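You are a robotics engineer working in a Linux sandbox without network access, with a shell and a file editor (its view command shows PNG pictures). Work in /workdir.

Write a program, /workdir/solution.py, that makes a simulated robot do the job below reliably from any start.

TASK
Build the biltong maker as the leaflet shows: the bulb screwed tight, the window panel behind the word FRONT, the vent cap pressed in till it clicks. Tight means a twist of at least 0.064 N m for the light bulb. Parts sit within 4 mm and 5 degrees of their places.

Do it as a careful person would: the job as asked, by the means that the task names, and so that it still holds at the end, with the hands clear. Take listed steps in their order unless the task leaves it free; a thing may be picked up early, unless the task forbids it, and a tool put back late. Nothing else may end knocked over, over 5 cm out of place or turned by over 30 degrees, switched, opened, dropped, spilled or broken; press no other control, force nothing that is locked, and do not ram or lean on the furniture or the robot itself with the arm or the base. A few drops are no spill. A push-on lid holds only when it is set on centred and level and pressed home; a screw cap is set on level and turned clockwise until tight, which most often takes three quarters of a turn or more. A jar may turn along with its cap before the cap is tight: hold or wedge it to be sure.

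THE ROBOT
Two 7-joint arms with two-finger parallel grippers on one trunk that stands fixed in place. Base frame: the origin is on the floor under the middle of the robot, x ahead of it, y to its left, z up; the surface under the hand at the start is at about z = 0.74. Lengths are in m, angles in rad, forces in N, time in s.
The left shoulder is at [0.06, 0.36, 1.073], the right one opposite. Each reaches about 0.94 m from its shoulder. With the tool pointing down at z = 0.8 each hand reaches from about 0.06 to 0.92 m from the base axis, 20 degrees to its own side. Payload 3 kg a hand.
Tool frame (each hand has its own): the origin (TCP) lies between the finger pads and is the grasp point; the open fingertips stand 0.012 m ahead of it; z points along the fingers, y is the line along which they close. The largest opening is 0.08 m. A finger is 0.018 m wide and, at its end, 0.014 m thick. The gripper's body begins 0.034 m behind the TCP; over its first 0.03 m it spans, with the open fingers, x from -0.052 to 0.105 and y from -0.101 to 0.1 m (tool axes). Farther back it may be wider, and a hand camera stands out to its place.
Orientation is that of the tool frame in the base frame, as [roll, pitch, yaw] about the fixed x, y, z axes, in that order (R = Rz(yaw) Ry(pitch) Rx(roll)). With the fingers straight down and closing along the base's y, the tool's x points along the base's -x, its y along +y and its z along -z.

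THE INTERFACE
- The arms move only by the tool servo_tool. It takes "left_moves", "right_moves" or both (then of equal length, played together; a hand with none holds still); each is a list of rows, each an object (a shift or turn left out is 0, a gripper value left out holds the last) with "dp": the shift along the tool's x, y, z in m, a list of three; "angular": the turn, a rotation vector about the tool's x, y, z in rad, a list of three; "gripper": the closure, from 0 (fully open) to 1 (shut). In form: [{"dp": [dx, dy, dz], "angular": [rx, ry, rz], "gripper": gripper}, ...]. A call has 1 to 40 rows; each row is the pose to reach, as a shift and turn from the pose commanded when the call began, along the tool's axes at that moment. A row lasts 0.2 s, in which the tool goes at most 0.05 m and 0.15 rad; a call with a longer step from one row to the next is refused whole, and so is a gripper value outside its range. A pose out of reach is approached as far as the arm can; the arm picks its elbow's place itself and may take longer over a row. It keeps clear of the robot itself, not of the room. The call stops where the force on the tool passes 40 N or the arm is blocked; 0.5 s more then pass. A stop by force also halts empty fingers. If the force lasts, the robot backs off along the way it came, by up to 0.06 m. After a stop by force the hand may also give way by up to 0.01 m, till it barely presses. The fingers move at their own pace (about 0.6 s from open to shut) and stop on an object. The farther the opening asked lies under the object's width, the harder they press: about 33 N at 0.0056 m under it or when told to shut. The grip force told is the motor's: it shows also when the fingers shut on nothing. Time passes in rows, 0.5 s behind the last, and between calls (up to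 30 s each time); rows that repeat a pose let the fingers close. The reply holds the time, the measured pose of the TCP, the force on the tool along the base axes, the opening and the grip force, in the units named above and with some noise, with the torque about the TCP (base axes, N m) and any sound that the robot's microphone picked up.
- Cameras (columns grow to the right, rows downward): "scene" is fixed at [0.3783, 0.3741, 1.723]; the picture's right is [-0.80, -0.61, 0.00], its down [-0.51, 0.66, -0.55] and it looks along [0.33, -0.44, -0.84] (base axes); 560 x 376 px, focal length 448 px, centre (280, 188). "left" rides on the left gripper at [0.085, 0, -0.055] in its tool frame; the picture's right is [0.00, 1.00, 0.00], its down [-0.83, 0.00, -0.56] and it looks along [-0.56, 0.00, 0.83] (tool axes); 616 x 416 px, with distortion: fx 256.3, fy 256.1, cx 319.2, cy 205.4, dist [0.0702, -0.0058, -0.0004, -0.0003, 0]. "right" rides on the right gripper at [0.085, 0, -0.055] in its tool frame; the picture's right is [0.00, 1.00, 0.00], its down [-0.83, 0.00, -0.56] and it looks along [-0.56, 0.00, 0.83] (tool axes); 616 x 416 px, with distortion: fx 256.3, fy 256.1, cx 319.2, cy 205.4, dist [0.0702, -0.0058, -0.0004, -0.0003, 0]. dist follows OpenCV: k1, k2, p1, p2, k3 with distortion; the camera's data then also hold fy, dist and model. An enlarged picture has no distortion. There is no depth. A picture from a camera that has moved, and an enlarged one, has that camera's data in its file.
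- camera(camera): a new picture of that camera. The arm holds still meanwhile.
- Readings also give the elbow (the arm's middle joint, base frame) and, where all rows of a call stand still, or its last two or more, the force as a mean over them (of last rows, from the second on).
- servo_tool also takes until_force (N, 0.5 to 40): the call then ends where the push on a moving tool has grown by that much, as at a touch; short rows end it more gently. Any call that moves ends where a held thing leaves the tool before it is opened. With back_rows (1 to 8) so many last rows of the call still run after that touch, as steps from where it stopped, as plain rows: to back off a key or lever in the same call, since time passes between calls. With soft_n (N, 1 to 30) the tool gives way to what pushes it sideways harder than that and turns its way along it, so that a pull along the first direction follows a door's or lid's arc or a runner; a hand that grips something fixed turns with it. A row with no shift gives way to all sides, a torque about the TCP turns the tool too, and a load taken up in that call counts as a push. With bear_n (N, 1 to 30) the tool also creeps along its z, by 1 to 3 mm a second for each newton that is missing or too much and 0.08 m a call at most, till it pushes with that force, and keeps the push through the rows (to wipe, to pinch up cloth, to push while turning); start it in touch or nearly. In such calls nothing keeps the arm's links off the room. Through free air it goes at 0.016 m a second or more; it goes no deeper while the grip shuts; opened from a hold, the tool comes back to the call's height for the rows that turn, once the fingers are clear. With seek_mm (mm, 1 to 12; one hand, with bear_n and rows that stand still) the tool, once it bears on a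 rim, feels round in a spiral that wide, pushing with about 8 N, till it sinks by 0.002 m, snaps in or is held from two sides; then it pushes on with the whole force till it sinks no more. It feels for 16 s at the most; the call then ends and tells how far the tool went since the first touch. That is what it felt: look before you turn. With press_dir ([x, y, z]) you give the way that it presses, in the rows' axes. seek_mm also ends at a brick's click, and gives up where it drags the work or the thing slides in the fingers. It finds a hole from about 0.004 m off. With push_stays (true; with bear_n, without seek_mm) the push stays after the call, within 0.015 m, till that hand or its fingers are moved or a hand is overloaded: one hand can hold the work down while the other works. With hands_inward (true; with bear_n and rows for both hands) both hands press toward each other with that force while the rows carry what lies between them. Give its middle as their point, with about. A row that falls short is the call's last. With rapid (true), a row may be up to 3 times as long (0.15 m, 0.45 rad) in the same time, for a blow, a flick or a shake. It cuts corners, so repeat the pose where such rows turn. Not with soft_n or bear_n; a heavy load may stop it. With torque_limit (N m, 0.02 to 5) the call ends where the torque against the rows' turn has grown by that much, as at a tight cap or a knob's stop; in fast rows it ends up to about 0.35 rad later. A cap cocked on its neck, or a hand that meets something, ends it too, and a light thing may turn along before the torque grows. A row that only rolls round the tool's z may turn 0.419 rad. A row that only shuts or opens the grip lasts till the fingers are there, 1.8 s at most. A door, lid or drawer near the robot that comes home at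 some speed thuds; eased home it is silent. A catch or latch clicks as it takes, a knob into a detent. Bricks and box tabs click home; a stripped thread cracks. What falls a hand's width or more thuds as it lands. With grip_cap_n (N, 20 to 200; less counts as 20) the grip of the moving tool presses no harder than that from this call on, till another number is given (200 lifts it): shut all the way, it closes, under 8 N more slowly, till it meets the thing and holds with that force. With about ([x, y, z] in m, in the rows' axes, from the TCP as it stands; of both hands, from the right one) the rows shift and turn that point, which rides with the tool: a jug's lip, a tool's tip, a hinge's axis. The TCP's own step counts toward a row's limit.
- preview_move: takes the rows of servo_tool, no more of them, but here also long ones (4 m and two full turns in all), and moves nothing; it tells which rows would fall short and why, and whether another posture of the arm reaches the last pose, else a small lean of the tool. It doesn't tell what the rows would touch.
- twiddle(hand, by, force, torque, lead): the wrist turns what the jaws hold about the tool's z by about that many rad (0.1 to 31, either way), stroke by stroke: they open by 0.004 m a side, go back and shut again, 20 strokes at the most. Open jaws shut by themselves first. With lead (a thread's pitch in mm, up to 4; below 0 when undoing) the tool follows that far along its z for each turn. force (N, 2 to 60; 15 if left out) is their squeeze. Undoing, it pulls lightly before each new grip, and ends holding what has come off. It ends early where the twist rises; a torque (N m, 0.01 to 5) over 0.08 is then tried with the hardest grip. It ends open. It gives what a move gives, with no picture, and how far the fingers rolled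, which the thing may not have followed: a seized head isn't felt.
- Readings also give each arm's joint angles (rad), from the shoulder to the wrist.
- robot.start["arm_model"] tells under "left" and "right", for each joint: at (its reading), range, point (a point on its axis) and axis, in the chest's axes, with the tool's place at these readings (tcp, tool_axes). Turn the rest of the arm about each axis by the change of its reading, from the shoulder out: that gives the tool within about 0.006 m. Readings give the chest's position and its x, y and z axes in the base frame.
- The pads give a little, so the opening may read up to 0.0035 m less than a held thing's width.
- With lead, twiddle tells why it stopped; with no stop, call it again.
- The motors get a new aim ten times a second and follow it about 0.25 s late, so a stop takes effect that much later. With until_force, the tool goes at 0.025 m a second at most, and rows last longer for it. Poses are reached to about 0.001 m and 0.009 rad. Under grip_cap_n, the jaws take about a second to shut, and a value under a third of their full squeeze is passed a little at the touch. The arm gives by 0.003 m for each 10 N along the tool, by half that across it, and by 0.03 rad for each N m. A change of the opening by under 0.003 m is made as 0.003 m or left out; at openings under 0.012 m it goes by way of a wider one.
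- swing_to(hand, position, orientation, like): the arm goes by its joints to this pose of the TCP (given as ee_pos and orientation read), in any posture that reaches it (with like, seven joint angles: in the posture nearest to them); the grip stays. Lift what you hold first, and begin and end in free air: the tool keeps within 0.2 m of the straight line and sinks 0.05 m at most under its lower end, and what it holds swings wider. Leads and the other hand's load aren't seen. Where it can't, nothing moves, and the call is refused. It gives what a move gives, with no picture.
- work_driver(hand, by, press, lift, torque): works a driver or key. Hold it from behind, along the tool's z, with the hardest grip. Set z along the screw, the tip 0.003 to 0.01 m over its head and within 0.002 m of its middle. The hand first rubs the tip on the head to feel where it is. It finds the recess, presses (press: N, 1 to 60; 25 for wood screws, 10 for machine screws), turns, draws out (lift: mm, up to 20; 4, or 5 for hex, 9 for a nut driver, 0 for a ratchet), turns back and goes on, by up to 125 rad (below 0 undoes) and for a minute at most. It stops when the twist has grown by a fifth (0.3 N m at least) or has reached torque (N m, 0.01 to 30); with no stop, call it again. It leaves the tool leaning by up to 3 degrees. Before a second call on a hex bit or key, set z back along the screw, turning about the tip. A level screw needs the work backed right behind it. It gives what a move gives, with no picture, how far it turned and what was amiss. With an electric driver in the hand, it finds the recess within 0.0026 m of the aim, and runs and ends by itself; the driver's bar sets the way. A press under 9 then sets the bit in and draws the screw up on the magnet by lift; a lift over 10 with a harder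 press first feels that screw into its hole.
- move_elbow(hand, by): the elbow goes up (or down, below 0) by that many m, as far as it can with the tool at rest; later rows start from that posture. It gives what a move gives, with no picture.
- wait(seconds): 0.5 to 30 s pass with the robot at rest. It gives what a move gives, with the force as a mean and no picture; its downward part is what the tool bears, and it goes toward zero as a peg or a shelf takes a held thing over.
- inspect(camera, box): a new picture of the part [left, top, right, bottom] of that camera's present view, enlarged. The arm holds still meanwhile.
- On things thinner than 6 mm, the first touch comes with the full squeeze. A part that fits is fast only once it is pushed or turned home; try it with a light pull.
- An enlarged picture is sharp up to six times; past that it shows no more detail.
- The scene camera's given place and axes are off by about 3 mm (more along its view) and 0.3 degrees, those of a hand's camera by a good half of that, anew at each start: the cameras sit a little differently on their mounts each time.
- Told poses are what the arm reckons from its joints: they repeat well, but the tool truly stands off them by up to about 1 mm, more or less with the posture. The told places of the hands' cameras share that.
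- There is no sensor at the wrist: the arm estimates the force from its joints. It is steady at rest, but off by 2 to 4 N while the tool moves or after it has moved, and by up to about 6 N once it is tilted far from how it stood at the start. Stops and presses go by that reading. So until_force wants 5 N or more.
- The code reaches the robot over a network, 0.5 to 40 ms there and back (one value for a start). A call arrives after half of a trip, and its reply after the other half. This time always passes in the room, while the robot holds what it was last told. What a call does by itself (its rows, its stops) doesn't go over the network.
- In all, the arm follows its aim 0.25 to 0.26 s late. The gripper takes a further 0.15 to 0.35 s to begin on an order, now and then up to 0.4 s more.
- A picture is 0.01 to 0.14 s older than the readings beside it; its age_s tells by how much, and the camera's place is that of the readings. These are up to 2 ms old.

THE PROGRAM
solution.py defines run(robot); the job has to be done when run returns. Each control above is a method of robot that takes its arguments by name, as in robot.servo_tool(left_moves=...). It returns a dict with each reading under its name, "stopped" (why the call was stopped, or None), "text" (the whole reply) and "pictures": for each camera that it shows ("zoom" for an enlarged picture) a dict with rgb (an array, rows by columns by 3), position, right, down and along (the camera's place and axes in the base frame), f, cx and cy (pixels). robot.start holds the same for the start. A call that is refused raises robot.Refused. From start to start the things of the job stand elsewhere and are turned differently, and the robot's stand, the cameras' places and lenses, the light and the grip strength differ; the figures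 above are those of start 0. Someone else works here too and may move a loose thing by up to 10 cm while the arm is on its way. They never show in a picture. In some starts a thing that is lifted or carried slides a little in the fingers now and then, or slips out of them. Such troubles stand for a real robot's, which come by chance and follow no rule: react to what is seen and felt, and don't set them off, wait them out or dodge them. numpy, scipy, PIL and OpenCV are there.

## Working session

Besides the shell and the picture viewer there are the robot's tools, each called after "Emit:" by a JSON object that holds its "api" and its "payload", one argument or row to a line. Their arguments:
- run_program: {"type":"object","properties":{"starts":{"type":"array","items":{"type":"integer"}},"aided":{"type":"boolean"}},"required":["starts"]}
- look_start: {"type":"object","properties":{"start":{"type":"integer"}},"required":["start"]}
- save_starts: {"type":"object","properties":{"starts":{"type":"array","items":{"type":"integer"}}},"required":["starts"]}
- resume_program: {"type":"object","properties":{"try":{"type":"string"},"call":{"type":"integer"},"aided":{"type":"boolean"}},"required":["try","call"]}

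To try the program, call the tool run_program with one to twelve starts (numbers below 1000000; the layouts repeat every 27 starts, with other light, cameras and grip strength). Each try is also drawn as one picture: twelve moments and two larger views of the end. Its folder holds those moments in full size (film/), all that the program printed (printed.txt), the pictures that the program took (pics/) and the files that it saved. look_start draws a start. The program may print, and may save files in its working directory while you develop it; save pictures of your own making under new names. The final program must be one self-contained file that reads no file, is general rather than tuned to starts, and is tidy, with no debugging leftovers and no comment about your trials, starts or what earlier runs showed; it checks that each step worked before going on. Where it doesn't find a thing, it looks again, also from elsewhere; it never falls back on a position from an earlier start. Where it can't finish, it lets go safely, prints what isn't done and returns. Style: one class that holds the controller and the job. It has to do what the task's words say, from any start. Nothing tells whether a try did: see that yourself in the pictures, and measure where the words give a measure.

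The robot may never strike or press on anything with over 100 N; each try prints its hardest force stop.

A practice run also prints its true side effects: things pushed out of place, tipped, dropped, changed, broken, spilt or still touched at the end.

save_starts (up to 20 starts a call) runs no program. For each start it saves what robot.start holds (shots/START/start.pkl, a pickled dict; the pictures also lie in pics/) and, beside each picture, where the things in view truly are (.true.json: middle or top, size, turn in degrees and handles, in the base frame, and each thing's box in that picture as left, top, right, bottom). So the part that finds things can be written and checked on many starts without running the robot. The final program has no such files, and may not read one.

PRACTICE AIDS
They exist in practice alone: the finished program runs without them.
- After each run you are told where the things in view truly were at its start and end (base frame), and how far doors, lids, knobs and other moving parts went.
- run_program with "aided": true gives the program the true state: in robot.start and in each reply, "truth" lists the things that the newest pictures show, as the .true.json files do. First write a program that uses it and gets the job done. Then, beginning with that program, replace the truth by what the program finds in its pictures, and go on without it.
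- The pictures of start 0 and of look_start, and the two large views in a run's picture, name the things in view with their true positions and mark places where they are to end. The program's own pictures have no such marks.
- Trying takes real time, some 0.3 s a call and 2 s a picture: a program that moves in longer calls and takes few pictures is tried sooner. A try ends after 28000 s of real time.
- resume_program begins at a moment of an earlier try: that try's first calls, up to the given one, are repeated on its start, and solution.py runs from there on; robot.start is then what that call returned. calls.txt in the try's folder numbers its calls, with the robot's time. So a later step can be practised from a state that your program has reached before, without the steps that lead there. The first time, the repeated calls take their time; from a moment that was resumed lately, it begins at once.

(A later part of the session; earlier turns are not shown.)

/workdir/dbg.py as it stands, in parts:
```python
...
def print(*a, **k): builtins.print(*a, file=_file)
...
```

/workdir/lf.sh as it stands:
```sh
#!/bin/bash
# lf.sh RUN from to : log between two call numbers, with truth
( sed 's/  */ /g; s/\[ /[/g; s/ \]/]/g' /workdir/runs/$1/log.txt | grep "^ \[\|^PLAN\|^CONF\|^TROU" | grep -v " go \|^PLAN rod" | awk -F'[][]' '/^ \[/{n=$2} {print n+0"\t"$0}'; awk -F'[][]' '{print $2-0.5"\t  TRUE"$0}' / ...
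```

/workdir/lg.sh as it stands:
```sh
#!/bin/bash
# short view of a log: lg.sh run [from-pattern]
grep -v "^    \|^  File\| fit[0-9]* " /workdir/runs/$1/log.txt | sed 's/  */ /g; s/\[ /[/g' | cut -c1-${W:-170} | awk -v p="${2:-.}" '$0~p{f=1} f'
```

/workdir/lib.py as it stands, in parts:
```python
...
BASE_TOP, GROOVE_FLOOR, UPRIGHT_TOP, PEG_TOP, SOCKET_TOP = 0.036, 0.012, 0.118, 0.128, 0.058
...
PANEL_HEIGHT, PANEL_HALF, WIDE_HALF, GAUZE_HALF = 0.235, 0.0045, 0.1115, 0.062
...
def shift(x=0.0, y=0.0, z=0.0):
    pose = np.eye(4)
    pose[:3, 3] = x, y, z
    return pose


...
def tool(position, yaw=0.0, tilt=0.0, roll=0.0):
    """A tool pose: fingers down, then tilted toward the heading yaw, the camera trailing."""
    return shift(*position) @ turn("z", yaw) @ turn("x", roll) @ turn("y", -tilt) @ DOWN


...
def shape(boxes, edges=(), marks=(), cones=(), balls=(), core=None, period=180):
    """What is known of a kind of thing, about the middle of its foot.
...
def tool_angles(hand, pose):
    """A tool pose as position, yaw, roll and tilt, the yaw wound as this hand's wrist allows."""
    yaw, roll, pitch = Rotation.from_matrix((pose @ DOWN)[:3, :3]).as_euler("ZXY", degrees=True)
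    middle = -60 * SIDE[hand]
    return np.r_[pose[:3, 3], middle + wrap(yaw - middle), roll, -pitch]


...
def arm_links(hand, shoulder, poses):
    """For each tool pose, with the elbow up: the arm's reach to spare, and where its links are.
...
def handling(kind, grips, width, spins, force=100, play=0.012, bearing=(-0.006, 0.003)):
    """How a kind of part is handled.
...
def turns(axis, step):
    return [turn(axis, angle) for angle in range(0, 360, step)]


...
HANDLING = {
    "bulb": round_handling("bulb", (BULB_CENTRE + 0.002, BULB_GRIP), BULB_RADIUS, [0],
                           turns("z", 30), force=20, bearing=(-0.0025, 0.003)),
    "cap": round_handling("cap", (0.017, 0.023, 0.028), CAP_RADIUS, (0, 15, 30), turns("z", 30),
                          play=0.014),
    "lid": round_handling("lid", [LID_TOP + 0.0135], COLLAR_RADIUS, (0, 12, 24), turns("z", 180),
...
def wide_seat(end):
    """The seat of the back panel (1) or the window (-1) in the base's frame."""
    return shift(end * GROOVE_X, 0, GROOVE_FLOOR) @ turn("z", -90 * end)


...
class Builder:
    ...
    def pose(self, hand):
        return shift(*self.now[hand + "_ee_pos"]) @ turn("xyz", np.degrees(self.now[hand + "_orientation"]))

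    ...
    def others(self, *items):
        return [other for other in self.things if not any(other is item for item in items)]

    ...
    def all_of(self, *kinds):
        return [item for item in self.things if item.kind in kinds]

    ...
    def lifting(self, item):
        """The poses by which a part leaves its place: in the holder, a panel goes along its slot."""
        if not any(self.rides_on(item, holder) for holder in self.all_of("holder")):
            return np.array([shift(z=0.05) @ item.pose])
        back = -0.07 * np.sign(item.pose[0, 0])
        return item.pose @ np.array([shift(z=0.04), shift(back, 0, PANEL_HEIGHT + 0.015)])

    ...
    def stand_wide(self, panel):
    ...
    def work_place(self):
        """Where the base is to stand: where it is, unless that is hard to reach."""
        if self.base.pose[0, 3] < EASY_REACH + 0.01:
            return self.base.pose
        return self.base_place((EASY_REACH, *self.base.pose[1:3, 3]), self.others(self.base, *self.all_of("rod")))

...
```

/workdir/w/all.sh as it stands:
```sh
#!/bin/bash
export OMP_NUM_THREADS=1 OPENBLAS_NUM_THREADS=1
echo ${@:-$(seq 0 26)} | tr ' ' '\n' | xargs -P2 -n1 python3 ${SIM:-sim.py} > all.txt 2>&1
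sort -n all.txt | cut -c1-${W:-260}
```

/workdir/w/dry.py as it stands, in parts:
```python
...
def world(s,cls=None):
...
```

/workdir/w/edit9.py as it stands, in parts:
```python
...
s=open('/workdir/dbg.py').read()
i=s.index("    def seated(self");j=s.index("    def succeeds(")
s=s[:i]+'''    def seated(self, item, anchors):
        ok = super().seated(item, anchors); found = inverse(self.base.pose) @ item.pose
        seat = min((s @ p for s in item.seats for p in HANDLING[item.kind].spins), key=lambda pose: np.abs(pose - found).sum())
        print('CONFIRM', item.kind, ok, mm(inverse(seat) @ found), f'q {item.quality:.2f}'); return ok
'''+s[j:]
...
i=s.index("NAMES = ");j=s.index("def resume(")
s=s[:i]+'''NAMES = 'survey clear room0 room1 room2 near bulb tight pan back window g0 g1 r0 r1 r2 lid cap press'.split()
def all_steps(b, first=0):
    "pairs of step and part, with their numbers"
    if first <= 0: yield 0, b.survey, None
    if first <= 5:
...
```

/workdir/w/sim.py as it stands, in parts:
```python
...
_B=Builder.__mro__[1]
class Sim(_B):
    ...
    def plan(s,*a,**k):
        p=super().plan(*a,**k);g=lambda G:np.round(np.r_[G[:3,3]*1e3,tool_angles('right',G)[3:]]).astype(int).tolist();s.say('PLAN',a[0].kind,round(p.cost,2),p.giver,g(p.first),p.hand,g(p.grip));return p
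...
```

```bash
cd /workdir; cat w/all_out.txt | cut -c1-150 | grep -v " ok .*{} \[\]"; wc -l w/all_out.txt; ./lg.sh 037_start87 "==== pan" | grep -v "^PLAN rod" | head -30; ./lf.sh 037_start87 135 165 | head -40; tail -3 runs/037_start86/log.txt | cut -c1-200; tail -5 runs/037_start86/printed.txt | cut -c1-300
```

```text
 5 [ 0.695 -0.12 ] FAIL 2 room0 the left hand finds no clear way calls 12 swings 1 t 21 cpu 18 {} []
17 [0.695 0.03 ] FAIL 15 r2 the left hand finds no clear way calls 243 swings 8 t 483 cpu 76 {} []
22 [0.695 0.03 ] FAIL 15 r2 the left hand finds no clear way calls 244 swings 11 t 482 cpu 62 {} []
27 w/all_out.txt
==== pan
PLAN back cost 1.54 left [-95, 0, 219, 0, 0, 30] spin 0 cpu 3.2
 [143] t=361 go left [0.67 0.4 1.03 15.93 -1.88 29.97] elbow y 0.35 sw 3 cpu 0.1
 [149] GRIP back w 0.009 f 21.8
 [152] t=379 go right [0.52 -0.45 1.2 0. 0. -0. ] elbow y -0.38 sw 4 cpu 0.1
 [154] servo_tool WIDTH left 0.009 -> 0.0115
 [154] servo_tool left: STOP=stopped in row 16 (left hand): the force on the tool passed its limit at 40 F=[-2.7, -1.5, 1.2] w=0.0115 []
TROUBLE [154] the left hand was stopped on its way

 [155] t=386 go right [0.6 -0.4 1.23 0. 0. -8. ] elbow y -0.36 sw -0 cpu 0.0
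 [157] t=389 go right [0.62 -0.1 1.23 0. 0. -8. ] elbow y -0.29 sw 1 cpu 0.0
 [158] follow_up True gauze [0.8389 0.2817 0.7479] ypr [15.23 5.74 -0.14] q 0.61 moved [0.3 -0.2 -0. ]mm [1.62 5.76 -0.63]deg
 [158] follow_up True window [0.8245 0.3311 0.7479] ypr [15.78 1.21 -1.63] q 0.65 moved [0.4 -0. -0. ]mm [0.13 1.23 -0.03]deg
 [158] follow_up False gauze [0.8099 0.3814 0.7479] ypr [15.96 -0.02 -1.8 ] q 0.64 moved [0. -0. -0.]mm [0. -0. 0.]deg
PLAN back cost 1.53 left [-95, 0, 219, 0, 0, 30] spin 0 cpu 0.6
 [159] servo_tool left: STOP=stopped in row 5 (left hand): the force on the tool passed its limit at 47 F=[-2.5, -1.2, 3.3] w=0.0112 []
TROUBLE [159] the left hand was stopped on its way

 [160] servo_tool WIDTH left 0.0112 -> 0.0118
 [160] t=398 go right [0.6 -0.4 1.23 0. 0. -8. ] elbow y -0.36 sw -0 cpu 0.0
 [162] t=400 go right [0.62 -0.1 1.23 0. 0. -8. ] elbow y -0.29 sw 1 cpu 0.0
 [163] follow_up True gauze [0.8382 0.2815 0.748 ] ypr [14.98 2.77 -0.48] q 0.61 moved [-0.8 0. 0. ]mm [-0.32 -2.97 -0.26]deg
 [163] follow_up True window [0.8239 0.331 0.7479] ypr [15.9 -0.07 -1.75] q 0.65 moved [-0.6 0. 0. ]mm [-0.12 -1.29 0.08]deg
 [163] follow_up False gauze [0.8099 0.3814 0.7479] ypr [15.96 -0.02 -1.8 ] q 0.64 moved [0. -0. -0.]mm [0. -0. 0.]deg
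 [163] follow_up False rod [0.6 0.46 0.746] ypr [0. 0. 0.] q 0.65 moved [0. 0. 0.]mm [0. 0. 0.]deg
PLAN back cost 1.53 left [-95, 0, 219, 0, 0, 30] spin 0 cpu 0.6
 [164] servo_tool WIDTH left 0.0118 -> 0.0256
 [164] t=408 go left [0.81 0.13 1.11 -89.29 15.17 30.02] elbow y 0.24 sw 25 cpu 0.1
 [165] swing_to WIDTH left 0.0256 -> 0.024
 [167] servo_tool WIDTH left 0.0237 -> 0.0243
 [138] insert -> True [-0.1 0.1 -0.6]mm [-0.35 0.32 0.35]deg
  TRUE[141] drip pan [0.774, 0.034, 0.867] yaw -89.0 tilt 0
 [142] fit22 pan [0.7739 0.0324 0.8559] ypr [1.34 0.02 0.31] q 0.62
 [142] fit22 base [0.7749 0.0323 0.7399] ypr [0.71 -0.17 -0.02] q 0.75
CONFIRM pan True [-0.7 0. -1.9]mm [0.33 0.19 0.63]deg q 0.62
PLAN back cost 1.54 left [-95, 0, 219, 0, 0, 30] spin 0 cpu 3.2
 [144] fit23 back [0.7942 0.4305 0.7476] ypr [15.99 0.02 -1.8] q 0.58
 [148] fit24 back [0.794 0.4306 0.7474] ypr [15.98 0.01 -1.81] q 0.60
 [149] GRIP back w 0.009 f 21.8
 [154] servo_tool WIDTH left 0.009 -> 0.0115
 [154] servo_tool left: STOP=row 16 (left hand): the force on the tool passed its limit at 40 F=[-2.7, -1.5, 1.2] w=0.0115 []
TROUBLE [154] the left hand was stopped on its way
  TRUE[156] back panel [0.728, 0.273, 1.108] yaw -24.0 tilt 22
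  TRUE[156] window panel [0.825, 0.332, 0.865] yaw 16.0 tilt 0
  TRUE[156] gauze panel [0.84, 0.28, 0.866] yaw 16.0 tilt 4
 [158] follow_up True gauze [0.8389 0.2817 0.7479] ypr [15.23 5.74 -0.14] q 0.61
 [158] follow_up True window [0.8245 0.3311 0.7479] ypr [15.78 1.21 -1.63] q 0.65
 [158] follow_up False gauze [0.8099 0.3814 0.7479] ypr [15.96 -0.02 -1.8] q 0.64
PLAN back cost 1.53 left [-95, 0, 219, 0, 0, 30] spin 0 cpu 0.6
 [159] servo_tool left: STOP=row 5 (left hand): the force on the tool passed its limit at 47 F=[-2.5, -1.2, 3.3] w=0.0112 []
TROUBLE [159] the left hand was stopped on its way
 [160] servo_tool WIDTH left 0.0112 -> 0.0118
  TRUE[161] back panel [0.728, 0.263, 1.104] yaw -27.0 tilt 33
  TRUE[161] window panel [0.824, 0.338, 0.865] yaw 16.0 tilt 4
  TRUE[161] gauze panel [0.808, 0.393, 0.865] yaw 16.0 tilt 4
  TRUE[161] gauze panel [0.834, 0.277, 0.87] yaw 16.0 tilt 6
  TRUE[163] back panel [0.726, 0.263, 1.103] yaw -27.0 tilt 33
 [163] follow_up True gauze [0.8382 0.2815 0.748] ypr [14.98 2.77 -0.48] q 0.61
 [163] follow_up True window [0.8239 0.331 0.7479] ypr [15.9 -0.07 -1.75] q 0.65
 [163] follow_up False gauze [0.8099 0.3814 0.7479] ypr [15.96 -0.02 -1.8] q 0.64
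 [163] follow_up False rod [0.6 0.46 0.746] ypr [0. 0. 0.] q 0.65
PLAN back cost 1.53 left [-95, 0, 219, 0, 0, 30] spin 0 cpu 0.6
 [164] servo_tool WIDTH left 0.0118 -> 0.0256
 [165] swing_to WIDTH left 0.0256 -> 0.024
  [275] t=722 go right [  0.48  -0.57   0.94 -15.     0.     5.  ] elbow y -0.40 sw 2 cpu 0.0
  [276] SEARCH 2 rod
  [276] follow_up True rod [0.5625 0.1676 0.7793] ypr [1.64 0.01 1.19] q 0.39 moved [728.3   6.8 232.6]mm [ 14.29 -12.61 -87.64]deg
LET GO [244] rod [ 0.015 -0.062  0.279] -10
TROUBLE [245] let go
TROUBLE [266] the fingers didn't get round the rod
```

View /workdir/runs/037_start87/film.png

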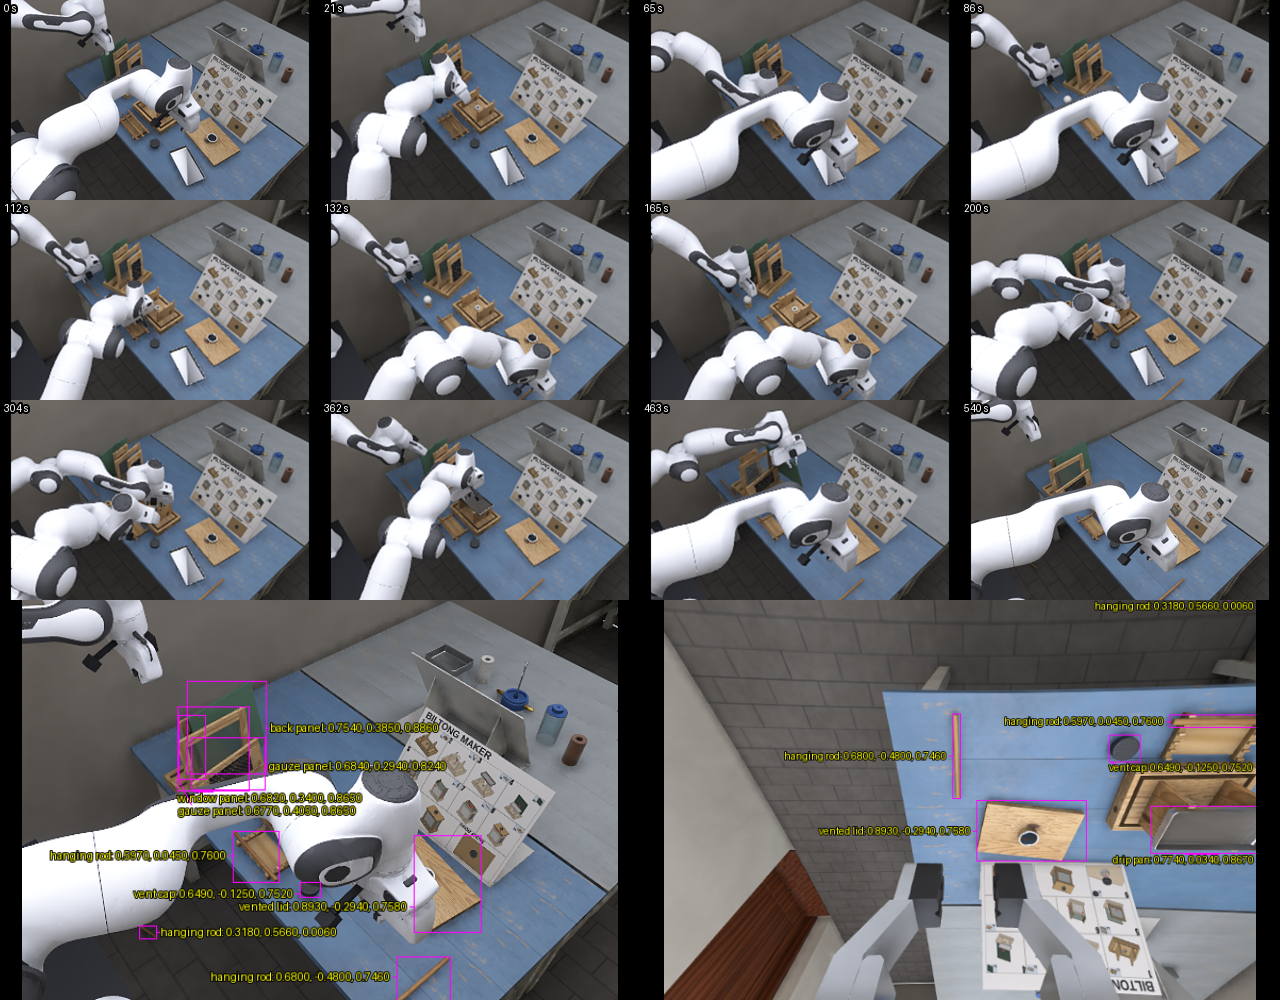

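```bash
cd /workdir && for r in 90 91; do echo "=== $r"; ./lg.sh 037_start$r "==== pan" | grep -v "^PLAN rod\|^$\|follow_up \(True\|False\) \(gauze\|window\|rod\)" | head -24 | cut -c1-140; grep "back panel" runs/037_start$r/truth.txt | head -8; done; echo; grep -h "^PLAN back\|^PLAN window\|GRIP back\|GRIP window\|SIGHT back\|SIGHT window" runs/034*/log.txt runs/037_start{86,88,89,92}/log.txt | sed 's/  */ /g; s/spin.*//; s/^ \[[0-9]*\]//' | awk '/^PLAN/{printf "\n%s",$0;next}{printf " |%s",$0}' | sed 's/PLAN //; s/GRIP [a-z]* w [0-9.]* //g; s/SIGHT [a-z]* //g; s/q [0-9.]* slid//g' | grep -v "\[-\?1, 0" | cut -c1-190
```

```text
=== 90
==== pan
PLAN back cost 2.02 left [-1, 0, 219, 0, 0, 0] -> right [95, 0, 219, 180, 0, 45] spin 0 cpu 3.3
 [132] t=355 go left [0.78 0.33 1.04 8.87 -1.92 -0.03] elbow y 0.35 sw 2 cpu 0.1
 [138] GRIP back w 0.009 f 20.7
 [141] t=372 go right [0.52 -0.45 1.2 0. 0. -0. ] elbow y -0.38 sw 4 cpu 0.1
 [143] t=379 go left [0.54 0. 1.07 -70. 0. -0. ] elbow y 0.29 sw -2 cpu 0.2
 [144] t=384 go right [0.59 -0.14 1.12 109.78 -0.38 45.11] elbow y -0.32 sw -4 cpu 0.1
 [150] GRIP back w 0.009 f 20.7
 [153] t=398 go left [0.52 0.33 1.22 0. 0. -0. ] elbow y 0.36 sw -0 cpu 0.1
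 [155] t=402 go right [0.82 -0.17 1.11 89.35 -15. 45.02] elbow y -0.29 sw -16 cpu 0.1
 [160] t=412 go left [0.71 0.07 1.06 -45. 0. 29. ] elbow y 0.31 sw -3 cpu 0.1
 [162] t=414 go left [0.8 0.12 1.06 -75. 0. 29. ] elbow y 0.33 sw -11 cpu 0.0
 [163] SIGHT back True q 0.72 slid [0.3 -0.5 2. ]mm [-0.02 5.32 0.01]deg
 [167] servo_tool right: STOP=stopped in row 4 (right hand): the force on the tool changed by as much as F=[0.3, -1.1, -0.3] w=0.009 []
 [167] insert -> False [-8.2 -1.6 33.3]mm [-0.5 4.14 -0.17]deg
 [170] t=434 go left [0.71 0.07 1.06 -45. 0. 29. ] elbow y 0.31 sw -4 cpu 0.0
 [172] t=436 go left [0.8 0.12 1.06 -75. 0. 29. ] elbow y 0.33 sw -11 cpu 0.0
 [173] SIGHT back False q 0.73 slid [1.2 -0.7 2.9]mm [-0.78 17.75 0.25]deg
 route lack right 0.0125 [0.85 -0.17 1.01 89.37 -0.13 50.42] -> [0.57 -0.09 1.07 109.52 -0.66 62.75]
 route lack right 0.0125 [0.85 -0.17 1.01 89.37 -0.13 50.42] -> [0.57 -0.09 1.07 109.52 -0.66 62.75]
 route lack right 0.0125 [0.85 -0.17 1.01 89.37 -0.13 50.42] -> [0.57 -0.09 1.07 109.52 -0.66 62.75]
TROUBLE [173] the right hand finds no clear way
 [174] t=451 go left [0.6 0.27 1.23 0. 0. -8. ] elbow y 0.35 sw -0 cpu 0.1
 [175] follow_up True holder [0.7951 0.2474 0.74 ] ypr [8.89 -0. 0. ] q 0.56 moved [-0.3 0.3 0.2]mm [-0. 0. 0.09]deg
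[4] back panel [0.783, 0.327, 0.866] yaw 9.0 tilt 2
[145] back panel [0.541, 0.0, 0.968] yaw -70.0 tilt 0
[159] back panel [0.854, -0.08, 0.904] yaw -91.0 tilt 5
[169] back panel [0.851, -0.096, 0.893] yaw -90.0 tilt 12
[178] back panel [0.857, -0.083, 0.904] yaw -91.0 tilt 5
[187] back panel [0.548, -0.025, 0.947] yaw -70.0 tilt 13
[199] back panel [0.854, -0.085, 0.907] yaw -91.0 tilt 7
[208] back panel [0.547, -0.021, 0.95] yaw -70.0 tilt 12
=== 91
==== pan
PLAN back cost 1.58 left [-1, 0, 219, 0, 0, 0] -> right [95, 0, 219, 180, 0, 45] spin 0 cpu 3.0
 [138] t=382 go left [0.76 0.3 1.04 -6. -1.5 -0.04] elbow y 0.33 sw 5 cpu 0.1
 [144] GRIP back w 0.0088 f 20.8
 [147] t=399 go right [0.52 -0.45 1.2 0. 0. -0. ] elbow y -0.35 sw -1 cpu 0.1
 [149] t=406 go left [0.54 0. 1.07 -70. 0. -0. ] elbow y 0.29 sw -1 cpu 0.2
 [150] t=411 go right [0.59 -0.14 1.12 109.78 0.09 44.83] elbow y -0.34 sw -0 cpu 0.1
 [156] GRIP back w 0.0088 f 20.8
 [159] t=425 go left [0.52 0.33 1.22 0. 0. -0. ] elbow y 0.38 sw -2 cpu 0.1
 [161] t=430 go right [0.8 -0.22 1.11 89.39 -15.28 45.03] elbow y -0.34 sw -2 cpu 0.1
 [164] t=437 go left [0.7 0.02 1.06 -45. 0. 29. ] elbow y 0.28 sw -2 cpu 0.1
 [166] t=439 go left [0.79 0.07 1.06 -75. 0. 29. ] elbow y 0.31 sw -8 cpu 0.0
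 [167] SIGHT back True q 0.75 slid [2. -0.2 -0.6]mm [-0.08 4.93 0.11]deg
 [171] servo_tool right: STOP=stopped in row 3 (right hand): the force on the tool changed by as much as F=[0.1, -0.2, -0.3] w=0.0088 []
 [171] insert -> False [0.7 -1.2 23.8]mm [-0.42 0.23 -0.08]deg
 [174] t=462 go left [0.7 0.02 1.06 -45. 0. 29. ] elbow y 0.28 sw -2 cpu 0.0
 [176] t=464 go left [0.79 0.07 1.06 -75. 0. 29. ] elbow y 0.31 sw -9 cpu 0.0
 [177] SIGHT back False q 0.76 slid [3. -0.6 -0.6]mm [-0.47 11.33 0.19]deg
 route lack right 0.0044 [0.84 -0.22 1.01 89.5 -0.02 49.39] -> [0.57 -0.09 1.07 109.76 -0.44 56.34]
 [178] t=473 go left [0.52 0.33 1.22 0. 0. -0. ] elbow y 0.36 sw 0 cpu 0.1
 route lack right 0.0044 [0.84 -0.22 1.01 89.45 -0.02 49.33] -> [0.57 -0.09 1.07 109.76 -0.44 56.34]
 route lack right 0.0044 [0.84 -0.22 1.01 89.45 -0.02 49.33] -> [0.57 -0.09 1.07 109.76 -0.44 56.34]
 [181] t=488 go right [0.57 -0.09 1.07 109.76 -0.44 56.34] elbow y -0.34 sw 1 cpu 6.2
 [182] t=490 go left [0.54 0. 1.14 -70.17 -0.11 0.24] elbow y 0.30 sw -2 cpu 0.1
[4] back panel [0.763, 0.291, 0.866] yaw -6.0 tilt 2
[151] back panel [0.54, -0.003, 0.966] yaw -70.0 tilt 0
[163] back panel [0.841, -0.133, 0.904] yaw -91.0 tilt 5
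[173] back panel [0.839, -0.135, 0.901] yaw -90.0 tilt 7
[183] back panel [0.544, -0.01, 0.961] yaw -71.0 tilt 5
[198] back panel [0.543, -0.007, 0.961] yaw -70.0 tilt 4
[210] back panel [0.841, -0.129, 0.904] yaw -90.0 tilt 5
[220] back panel [0.838, -0.14, 0.898] yaw -90.0 tilt 9


back cost 0.21 left [-50, 0, 219, 0, 0, 15]  | f 39.2 | True  [0. 0.5 0.7]mm [ 0.03 0.25 -0.02]deg
back cost 1.00 left [-95, 0, 219, 180, 0, -30]  | f 24.1 | True  [-1. 0.5 0.6]mm [-0.06 -2.86 -0.23]deg
back cost 1.02 left [-95, 0, 219, 180, 0, -30]  | f 32.6 | True  [ 0.1 -0.1 0.8]mm [ 0.02 -0.5 0.01]deg
back cost 1.08 left [-95, 0, 219, 180, 0, -30]  | f 31.1 | True  [ 0.3 -0.1 1.4]mm [-0.2 -0.04 0.08]deg
back cost 1.21 left [-50, 0, 219, 0, 0, 15] -> right [50, 0, 219, 180, 0, 30]  | f 28.2 | f 27.9 | True  [1.1 0. 1.3]mm [ 0.19 -0.2 -0.04]deg
back cost 0.74 left [-50, 0, 225, 0, 0, 30]  | f 38.0 | True  [ 0.2 0.2 -1.1]mm [0.02 0.09 0.27]deg
back cost 1.00 left [-75, 0, 219, 0, 0, 15]  | f 25.7 | True  [ 1.5 0.5 -0.4]mm [-0.23 0.35 0.07]deg
back cost 0.76 left [-50, 0, 225, 0, 0, 30]  | f 32.5 | True  [-0.1 0.6 -0.3]mm [-0.04 0.17 0.27]deg
back cost 0.73 left [-50, 0, 225, 0, 0, 30]  | f 35.0 | True  [-0. -0.2 0.2]mm [-0.05 0.03 0.17]deg
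back cost 0.76 left [-50, 0, 225, 0, 0, 30]  | f 32.9 | True  [-0.7 -0.9 1. ]mm [0.2 0.46 0.24]deg
back cost 0.21 left [-50, 0, 219, 0, 0, 15]  | f 33.7 | True  [-0.2 -0.1 0.7]mm [ 0.03 0.32 -0.05]deg
back cost 1.57 left [-95, 0, 219, 0, 0, 30]  | f 31.8 | True  [-0.8 0.4 0.8]mm [ 0.02 0.71 -0.02]deg
```

```bash
cd /workdir && cat > w/b1.py <<'E'
"wide panel plans with limited offsets"
from sim import *
import off
def wide(kind,offsets):
    grips=[(end@tool((-o,0,PANEL_HEIGHT-d),tilt=t),80*o**2+40*(0.016-d)) for end,o,d,t in product(turns('z',180),offsets,(0.006,0.011,0.016),(0,15,30,38,45))]
    return handling(kind,grips,2*PANEL_HALF,turns('z',180))
class Stop(Exception): pass
class S(Sim):
    def fetch(s,item,entry,path):
        out=[]
        for offs in ((0.001,0.05,0.075,0.095),(0.001,0.035,0.05,0.065)):
            HANDLING[item.kind]=wide(item.kind,offs);p=_B.plan(s,item,entry+path,s.others(item))
            g=lambda G:np.round([abs(G[0,3])*1e3,235-G[2,3]*1e3,abs(tool_angles('right',G)[5])]).astype(int).tolist()
            P=np.array(entry+path)@p.spin@p.grip;sp=arm_links(p.hand,s.shoulders[p.hand],P)[0].min()
            T=np.array([item.pose,*s.lifting(item)])@p.first;st=arm_links(p.giver,s.shoulders[p.giver],T)[0].min()
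            out.append(f'{p.cost:6.2f} {p.giver[0]}{g(p.first)}'+(f'>{p.hand[0]}{g(p.grip)}' if p.hand!=p.giver else '')+f' take {st*1e3:.0f} put {sp*1e3:.0f}')
        s.out+=' | '+item.kind[0]+' '+out[0].ljust(50)+out[1].ljust(50) if item.kind=='back' else f' | w {out[1][:24]}';raise Stop
from sim import _B
for n in map(int,sys.argv[1:]):
    b=world(n,S);b.out='';b.base.pose=b.work_place();b.things=b.others(*b.all_of('rod'))
    for k,z in(('bulb',0.039),('pan',UPRIGHT_TOP)): b.all_of(k)[0].pose=b.base.pose@shift(z=z)
    for k in('back','window'):
        try: b.stand_wide(b.all_of(k)[0])
        except Stop: pass
        b.all_of(k)[0].pose=b.base.pose@wide_seat(1)
    builtins.print(f'{n:2d}',np.round(b.base.pose[:2,3],3),b.out,flush=True)
E
cd w && SIM=b1.py W=200 ./all.sh | sed 's/, /,/g; s/  */ /g'
```

```text
 0 [ 0.695 -0.12 ] | b 0.73 l[50,11,30] take 43 put 17 0.72 l[65,11,30] take 41 put 23 | w 0.05 l[1,16,0] take 
 1 [0.745 0.03 ] | b 0.98 l[75,16,15] take 79 put 11 0.68 l[35,11,30] take 40 put 15 | w 0.00 l[1,16,0] take 
 2 [ 0.695 -0.12 ] | b 0.73 l[50,11,30] take 39 put 17 0.73 l[65,11,30] take 37 put 23 | w 0.01 l[1,16,0] take 
 3 [ 0.695 -0.12 ] | b 0.72 l[50,11,30] take 46 put 17 0.72 l[50,11,30] take 46 put 17 | w 0.01 l[1,16,0] take 
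 4 [ 0.695 -0.07 ] | b 0.42 l[50,11,30] take 53 put 36 0.35 l[35,11,30] take 63 put 30 | w 0.00 l[1,16,0] take 
 5 [ 0.695 -0.12 ] | b 0.78 l[50,11,30] take 30 put 17 0.78 l[50,11,30] take 30 put 17 | w 0.01 l[1,16,0] take 
 6 [0.769 0.03 ] | b 1.47 l[95,16,38] take 22 put 10 1.60 l[50,6,38] take 26 put 2 | w 0.08 l[1,16,15] take
 7 [ 0.775 -0.07 ] | b 1.90 l[1,16,15]>r[95,16,45] take 73 put 11 2.07 l[35,16,15]>r[35,6,45] take 98 put 5 | w 0.08 l[1,16,15] take
 8 [ 0.695 -0.02 ] | b 0.22 l[50,16,15] take 81 put 35 0.17 l[35,16,15] take 83 put 29 | w 0.00 l[1,16,0] take 
 9 [ 0.781 -0.07 ] | b 2.08 l[1,16,0]>r[95,16,45] take 55 put 6 2.29 l[35,16,15]>r[35,6,45] take 88 put 0 | w 0.10 l[1,16,15] take
10 [ 0.767 -0.12 ] | b 1.62 l[1,16,0]>r[95,16,45] take 69 put 20 1.59 l[35,16,15]>r[35,11,38] take 85 put 15 | w 0.11 l[35,16,15] tak
11 [0.765 0.03 ] | b 1.30 l[95,16,38] take 24 put 14 1.37 l[50,11,30] take 44 put 1 | w 0.05 l[1,16,15] take
12 [ 0.745 -0.02 ] | b 0.90 l[95,16,38] take 41 put 24 1.05 l[50,6,38] take 41 put 13 | w 0.05 l[1,16,0] take 
13 [ 0.745 -0.07 ] | b 1.30 l[50,16,15]>r[50,16,30] take 96 put 27 1.27 l[35,16,15]>r[35,11,38] take 95 put 29 | w 0.08 l[1,16,15] take
14 [ 0.695 -0.02 ] | b 0.22 l[50,16,15] take 99 put 35 0.17 l[35,16,15] take 101 put 29 | w 0.00 l[1,16,0] take 
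15 [ 0.767 -0.12 ] | b 1.59 r[50,11,38] take 9 put 16 1.59 l[35,16,15]>r[35,11,38] take 98 put 15 | w 0.12 l[35,16,15] tak
16 [ 0.745 -0.02 ] | b 0.88 l[95,16,38] take 44 put 24 1.04 l[50,6,38] take 46 put 13 | w 0.00 l[1,16,0] take 
17 [0.695 0.03 ] | b 0.08 l[1,16,15] take 90 put 35 0.08 l[1,16,15] take 90 put 35 | w 0.00 l[1,16,0] take 
18 [ 0.745 -0.07 ] | b 1.30 l[50,16,15]>r[50,16,30] take 71 put 27 1.27 l[35,16,15]>r[35,11,38] take 73 put 29 | w 0.07 l[1,16,0] take 
19 [ 0.695 -0.02 ] | b 0.22 l[50,16,15] take 73 put 35 0.17 l[35,16,15] take 74 put 29 | w 0.00 l[1,16,0] take 
20 [ 0.695 -0.02 ] | b 0.22 l[50,16,15] take 82 put 35 0.17 l[35,16,15] take 84 put 29 | w 0.00 l[1,16,0] take 
21 [ 0.745 -0.02 ] | b 1.06 l[95,16,30] take 34 put 18 1.08 l[65,11,30] take 40 put 10 | w 0.06 l[1,16,0] take 
22 [0.695 0.03 ] | b 0.08 l[1,16,15] take 89 put 35 0.08 l[1,16,15] take 89 put 35 | w 0.00 l[1,16,0] take 
23 [ 0.745 -0.02 ] | b 1.38 l[1,16,0]>r[95,16,45] take 66 put 34 1.17 l[35,11,30] take 42 put 3 | w 0.00 l[1,16,0] take 
24 [ 0.695 -0.12 ] | b 1.02 l[95,16,30] take 31 put 21 0.82 l[35,11,30] take 39 put 11 | w 0.01 l[1,16,0] take 
25 [ 0.745 -0.02 ] | b 1.08 l[95,16,38] take 23 put 24 1.10 l[65,11,30] take 34 put 11 | w 0.00 l[1,16,0] take 
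26 [ 0.745 -0.12 ] | b 1.22 l[50,16,15]>r[50,16,30] take 98 put 34 1.20 l[35,16,15]>r[50,11,30] take 85 put 33 | w 0.09 l[1,16,15] take
```

```bash
cd /workdir && echo == 93; ./lf.sh 037_start93 56 104 | grep -v "base \[\|follow_up\|TRUE.*\(rod\|panel\)" | head -24; echo == 92; ./lf.sh 037_start92 455 535 | grep "cap\|TROU" | head -30
```

```text
== 93
 [58] fit7 bulb [0.7475 -0.0182 0.8092] ypr [0.09 -0.2 -0.01] q 0.40
 [58] fit8 bulb [0.7535 -0.0175 0.8089] ypr [0.02 -5.79 1.38] q 0.52
 [58] SIGHT bulb True q 0.52 slid [-2.9 -0.1 1.4]mm [-1.46 -5.79 0.01]deg
 [62] servo_tool right: STOP=row 4 (right hand):  F=[-2.5, -1.0, 1.4] w=0.0423 []
 [62] insert -> False [2.5 -0.3 7.2]mm [0.06 0. -0.01]deg
  TRUE[64] light bulb [0.743, -0.017, 0.849] yaw -118.0 tilt 13
 [68] fit9 bulb [0.7461 -0.0179 0.8115] ypr [-0.02 -0.21 0.19] q 0.51
 [68] SIGHT bulb False q 0.51 slid [-3.2 -0.2 -0.6]mm [-1.65 -6. -0.]deg
 [72] servo_tool right: STOP=row 11 (right hand):  F=[-1.4, -1.4, -1.4] w=0.0423 []
 [73] servo_tool right: STOP=None F=[-2.1, -0.6, -0.7] w=0.0574 ['heard: thud']
TROUBLE [74] the bulb has slid in the fingers
  TRUE[76] light bulb [0.719, 0.144, 0.757] yaw -130.0 tilt 70
 [86] SEARCH 1 bulb
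PLAN bulb cost 0.24 left [0, 0, 52, 60, 0, 0] spin 120 cpu 2.3
 [89] fit10 bulb [0.7059 0.1395 0.738] ypr [0. 0.31 0.49] q 0.20
TROUBLE [89] the bulb is not where it was seen
 [100] SEARCH 2 bulb
 [104] SEARCH 3 bulb
TROUBLE [104] the bulb is nowhere to be seen
== 92
 [459] fit60 cap [0.7731 0.0341 1.0258] ypr [0.98 -0.12 -0.1] q 0.45
 [459] SIGHT cap True q 0.45 slid [0.5 0.1 -0.9]mm [0.01 -0.11 -0.]deg
TROUBLE [462] let go
  TRUE[466] vent cap [0.776, 0.034, 1.016] yaw -117.0 tilt 0
 [475] SEARCH 6 cap
 [475] follow_up True cap [0.7671 0.0338 1.0128] ypr [0.47 0.23 -0.1] q 0.45
PLAN cap cost 0.25 left [0, 0, 19, 0, 0, 15] spin 0 cpu 1.8
 [477] fit61 cap [0.7668 0.032 1.0128] ypr [0.47 0.23 -0.1] q 0.21
TROUBLE [477] the cap is not where it was seen
 [488] SEARCH 7 cap
 [488] follow_up True cap [0.7666 0.0324 1.0127] ypr [0.47 0.23 -0.1] q 0.21
PLAN cap cost 0.25 left [0, 0, 19, 0, 0, 15] spin 0 cpu 1.8
 [490] fit62 cap [0.7654 0.0354 1.0127] ypr [0.47 0.23 -0.1] q 0.23
TROUBLE [490] the cap is not where it was seen
 [501] SEARCH 8 cap
 [501] follow_up True cap [0.7655 0.0329 1.0127] ypr [0.47 0.23 -0.1] q 0.23
PLAN cap cost 0.25 left [0, 0, 19, 0, 0, 15] spin 0 cpu 2.1
 [503] fit63 cap [0.7667 0.0349 1.0127] ypr [0.47 0.23 -0.1] q 0.25
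 [507] fit64 cap [0.7641 0.031 1.0127] ypr [0.47 0.23 -0.1] q 0.27
 [508] GRIP cap w 0.0494 f 32.3
  TRUE[512] vent cap [0.784, 0.036, 1.029] yaw -115.0 tilt 1
 [516] fit65 cap [0.7757 0.0352 1.0234] ypr [0.91 -0.55 -0.43] q 0.19
 [516] fit66 cap [0.7843 0.0357 1.0174] ypr [0.89 -0.51 -0.41] q 0.38
 [516] SIGHT cap False q 0.38 slid [-6.2 0.9 10.2]mm [0.05 -0.33 0.01]deg
TROUBLE [520] the cap has slid in the fingers
  TRUE[522] vent cap [0.772, 0.035, 1.021] yaw -114.0 tilt 22
 [531] SEARCH 9 cap
 [531] follow_up True cap [0.7664 0.0343 1.0136] ypr [0.38 -0.05 0.05] q 0.38
PLAN cap cost 0.25 left [0, 0, 19, 0, 0, 15] spin 0 cpu 1.7
 [533] fit67 cap [0.7685 0.0336 1.0136] ypr [0.38 -0.05 0.05] q 0.24
```

```bash
cd /workdir && python3 -c "
import cv2,numpy as np
a=[cv2.imread(f'runs/037_start93/fits/{n:03d}.jpg') for n in (8,9)]
w=min(i.shape[1] for i in a);print([i.shape for i in a])
cv2.imwrite('w/v.png',np.vstack([i[:,:w] for i in a]))"; ./lf.sh 037_start93 40 58 | grep -i "bulb\|GRIP" | head; cat w/data.py | head -40
```

```text
[(417, 1848, 3), (417, 1848, 3)]
 [44] fit5 bulb [0.5476 0.1808 0.744] ypr [-0. 0. -0.] q 0.56
 [48] fit6 bulb [0.5478 0.1806 0.7439] ypr [-0. 0. -0.] q 0.59
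 [49] GRIP bulb w 0.0432 f 16.4
  TRUE[54] light bulb [0.748, -0.018, 0.845] yaw -117.0 tilt 7
 [58] fit7 bulb [0.7475 -0.0182 0.8092] ypr [0.09 -0.2 -0.01] q 0.40
 [58] fit8 bulb [0.7535 -0.0175 0.8089] ypr [0.02 -5.79 1.38] q 0.52
 [58] SIGHT bulb True q 0.52 slid [-2.9 -0.1 1.4]mm [-1.46 -5.79 0.01]deg
"all logged fits of a run, with their pictures"
import sys,pickle,glob,json,re
sys.path.insert(0,'/workdir')
from off import *
import viz
from PIL import Image
P=builtins.print
class Run:
    def __init__(s,name):
        s.dir='/workdir/runs/'+name;s.name=name;s.pics=sorted(glob.glob(s.dir+'/pics/*zoom.png'));s.cache={}
        s.log=open(s.dir+'/log.txt').read().split('\n');s.call={}
        for l in s.log:
            m=re.match(r'\s*\[(\d+)\] fit(\d+) ',l)
            if m: s.call[int(m[2])]=int(m[1])
        s.truth=[]
        for l in open(s.dir+'/truth.txt'):
            m=re.match(r'\[(\d+)\] (.*) (\[.*\]) yaw (\S+) tilt (\S+)',l);s.truth.append((int(m[1]),m[2],np.array(eval(m[3])),float(m[4]),float(m[5])))
    def view(s,v):
        if v['n'] not in s.cache:
            rgb=np.array(Image.open(s.pics[v['n']-1]).convert('RGB'));s.cache[v['n']]=cv2.GaussianBlur(rgb.astype(np.float32),(0,0),0.6)+8
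        w=SimpleNamespace(**v);w.maps={};w.light=s.cache[v['n']];w.hands=[fat(h) for h in v['hands']];return w
    def fit(s,n):
        d=pickle.load(open(f'{s.dir}/fits/{n:03d}.pkl','rb'))
        return [s.view(v) for v in d['views']],[(fat(i),g) for i,g in d['loose']],[fat(o) for o in d['fixed']],d['mounts']
    def true(s,name,call):
        return [t for t in s.truth if t[1]==name and t[0]<=call][-1]
RUNS=sorted(d.split('/')[-1] for d in glob.glob('/workdir/runs/0[3-9]*_start*') if d.split('/')[-1]>'031' and (os.path.exists(d+'/s0.pkl') or os.path.exists(d+'/fail1.pkl')) and os.path.exists(d+'/fits/001.pkl'))
```

View /workdir/w/v.png

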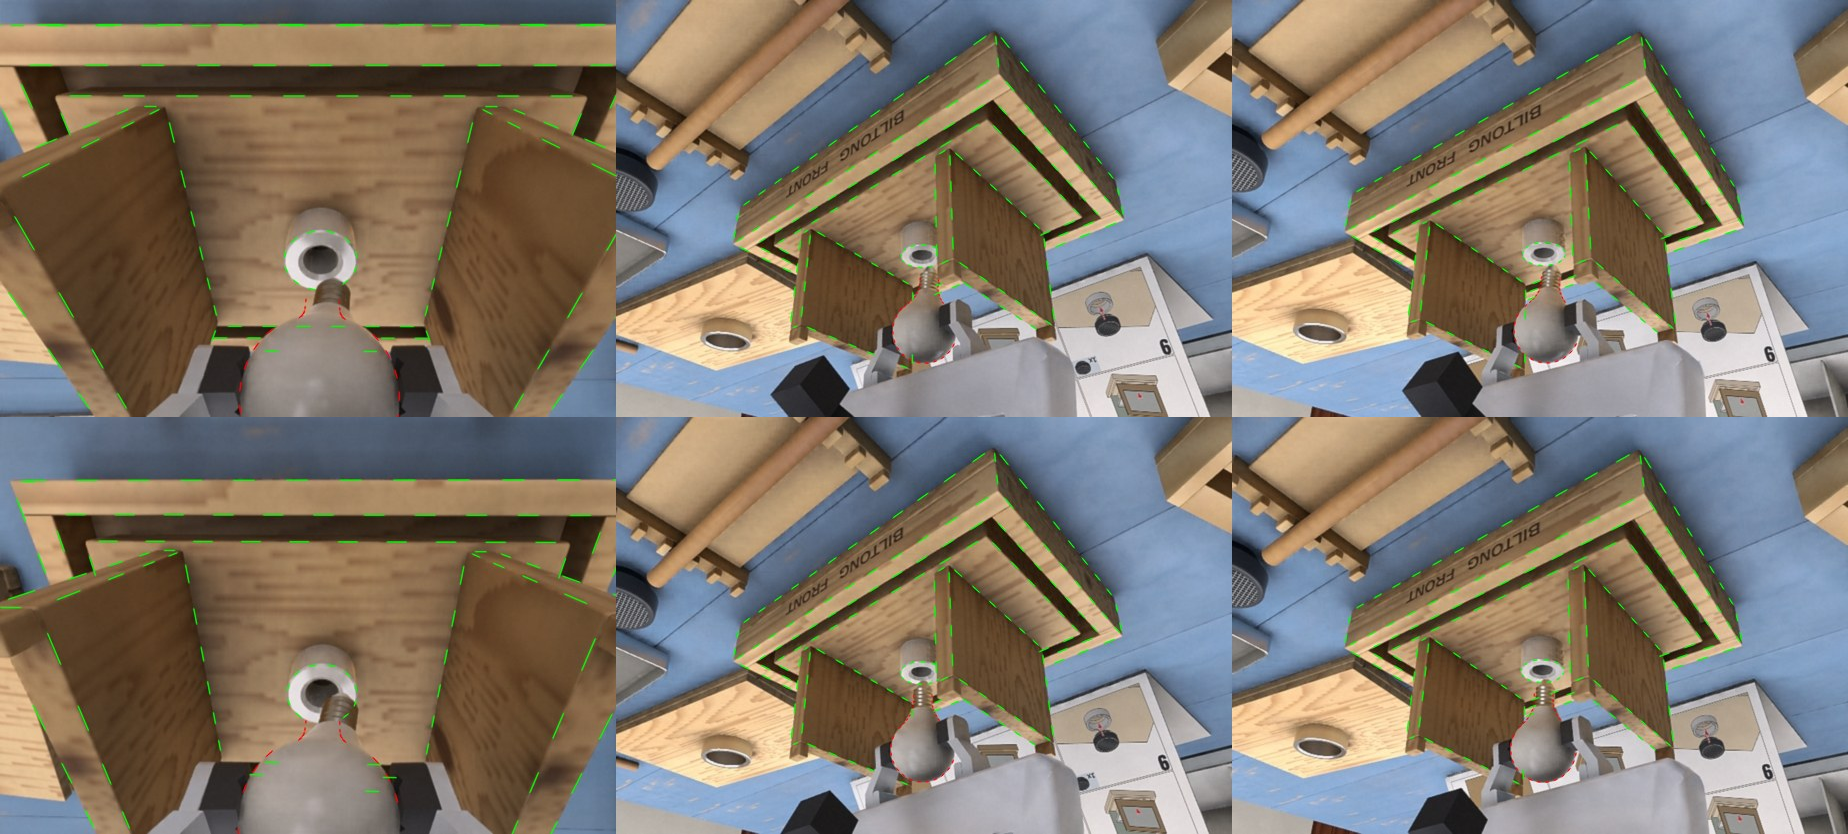

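```bash
cd /workdir && ls -la --time-style=full-iso runs/037_start86 | awk '{print $7,$5,$9}' | sort | tail -7; tail -4 runs/037_start86/calls.txt; tail -3 runs/037_start86/printed.txt; ./lf.sh 037_start86 243 280 | grep -v "base \[\|gauze\|window\|back" | head -14; echo == 88;  ./lf.sh 037_start88 312 410 | grep "rod\|TROU" | grep -v "TROUBLE.*let go" | head -24; echo == 89; ./lf.sh 037_start89 225 325 | grep "rod\|TROU\|STOP" | grep -v "fit\|let go\|GRIP\|SEARCH" | head -30
```

```text
00:28:58.572188908 2192430 fail2.pkl
00:29:13.266231508 4096 pics
00:29:28.264785666 2191792 search2.pkl
00:29:28.265794216 22114 search2v.pkl
00:29:37.259797464 18944 log.txt
00:30:02.519798529 4096 film
00:30:04.531798614 4096 .
273 719.7 s servo_tool
274 719.7 s inspect
275 722.3 s servo_tool
276 722.3 s inspect
LET GO [244] rod [ 0.015 -0.062  0.279] -10
TROUBLE [245] let go
TROUBLE [266] the fingers didn't get round the rod
  TRUE[247] hanging rod [0.682, -0.145, 0.923] yaw -108.0 tilt 136
 [257] follow_up True rod [0.5792 -0.5998 0.746] ypr [89.68 0. 0.] q 0.55
 [257] SEARCH 1 rod
 [257] follow_up True rod [0.576 -0.5966 0.7567] ypr [89.66 16. -1.35] q 0.66
 [259] fit34 rod [0.5717 -0.5968 0.7567] ypr [89.82 16. -1.31] q 0.33
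 [263] fit35 rod [0.5721 -0.5966 0.7567] ypr [89.82 16. -1.31] q 0.39
TROUBLE [266] the fingers didn't get round the rod
 [276] SEARCH 2 rod
 [276] follow_up True rod [0.5625 0.1676 0.7793] ypr [1.64 0.01 1.19] q 0.39
== 88
  TRUE[316] hanging rod [0.753, -0.289, 0.746] yaw -139.0 tilt 54
 [325] SEARCH 2 rod
 [325] follow_up True rod [0.7523 -0.2883 0.746] ypr [130.63 -0. 0.] q 0.66
 [327] fit44 rod [0.7533 -0.2884 0.746] ypr [130.78 -0. -0.] q 0.52
 [331] fit45 rod [0.7537 -0.2879 0.746] ypr [130.81 -0. -0.] q 0.55
 [332] GRIP rod w 0.0109 f 31.6
  TRUE[337] hanging rod [0.812, -0.073, 1.02] yaw -90.0 tilt 39
 [339] fit46 rod [0.8119 -0.0731 1.0204] ypr [179.91 10.14 0.46] q 0.52
 [339] fit47 rod [0.8103 -0.0722 1.0208] ypr [-179.31 10.08 0.15] q 0.60
 [339] SIGHT rod True q 0.60 slid [-1.9 1.4 0.5]mm [-0.1 -0.03 -0.97]deg
  TRUE[348] hanging rod [0.811, -0.073, 0.971] yaw -90.0 tilt 27
 [349] fit48 rod [0.811 -0.0715 0.9704] ypr [179.82 10.2 0.03] q 0.63
CONFIRM rod True [0. -0.9 -0.9]mm [0.16 0.08 0.09]deg q 0.63
 [353] fit49 rod [0.8384 -0.3192 0.746] ypr [90.34 -0. 0.] q 0.57
 [357] fit50 rod [0.8381 -0.3194 0.746] ypr [90.27 -0. -0.] q 0.59
 [358] GRIP rod w 0.0109 f 30.9
  TRUE[365] hanging rod [0.816, -0.29, 0.746] yaw 45.0 tilt 9
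 [375] SEARCH 3 rod
 [375] follow_up True rod [0.7995 -0.0693 0.9822] ypr [179.57 0.11 0.19] q 0.59
 [379] fit51 rod [0.8074 -0.0697 0.9822] ypr [179.79 0.11 0.19] q 0.45
 [383] fit52 rod [0.8077 -0.0697 0.9822] ypr [179.78 0.11 0.19] q 0.46
TROUBLE [386] the fingers didn't get round the rod
  TRUE[388] hanging rod [0.811, -0.073, 0.971] yaw -90.0 tilt 33
 [396] SEARCH 4 rod
== 89
  TRUE[231] hanging rod [0.729, -0.018, 0.971] yaw -90.0 tilt 8
 [240] follow_up True rod [0.7308 -0.0189 0.9683] ypr [-0.06 -0.01 0.19] q 0.67
CONFIRM rod True [2.5 1.9 -1.7]mm [0.02 -0. 0.26]deg q 0.59
  TRUE[255] hanging rod [0.658, -0.021, 1.021] yaw 90.0 tilt 9
 [257] SIGHT rod True q 0.65 slid [-0.1 0.6 -0.2]mm [-0.02 -0.07 0.04]deg
  TRUE[266] hanging rod [0.658, -0.02, 0.971] yaw 89.0 tilt 9
  TRUE[266] hanging rod [0.729, -0.02, 0.971] yaw -90.0 tilt 9
 [275] follow_up True rod [0.659 -0.0203 0.9702] ypr [-0.54 -0.01 -0.06] q 0.65
CONFIRM rod True [1.3 -0.3 -1.2]mm [-0.06 -0. -0.12]deg q 0.80
  TRUE[289] hanging rod [0.693, -0.021, 1.021] yaw -91.0 tilt 19
 [291] SIGHT rod True q 0.63 slid [-0.6 0.1 -0.3]mm [0. -0.01 -0.01]deg
  TRUE[299] hanging rod [0.694, -0.016, 0.971] yaw -90.0 tilt 27
  TRUE[299] hanging rod [0.658, -0.018, 0.971] yaw 89.0 tilt 9
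 [308] follow_up True rod [0.6943 -0.0164 0.9708] ypr [-0.47 0. -0.11] q 0.63
CONFIRM rod True [2.2 3.6 -1.3]mm [-0.18 0.01 -0.1]deg q 0.66
 [320] servo_tool right: STOP=row 4 (right hand): the held thing left the tool; the commanded F=[1.5, -1.3, -1.9] w=0.0425 []
TROUBLE [320] the right hand was stopped on its way
TROUBLE [321] the lid slipped out of the fingers
```

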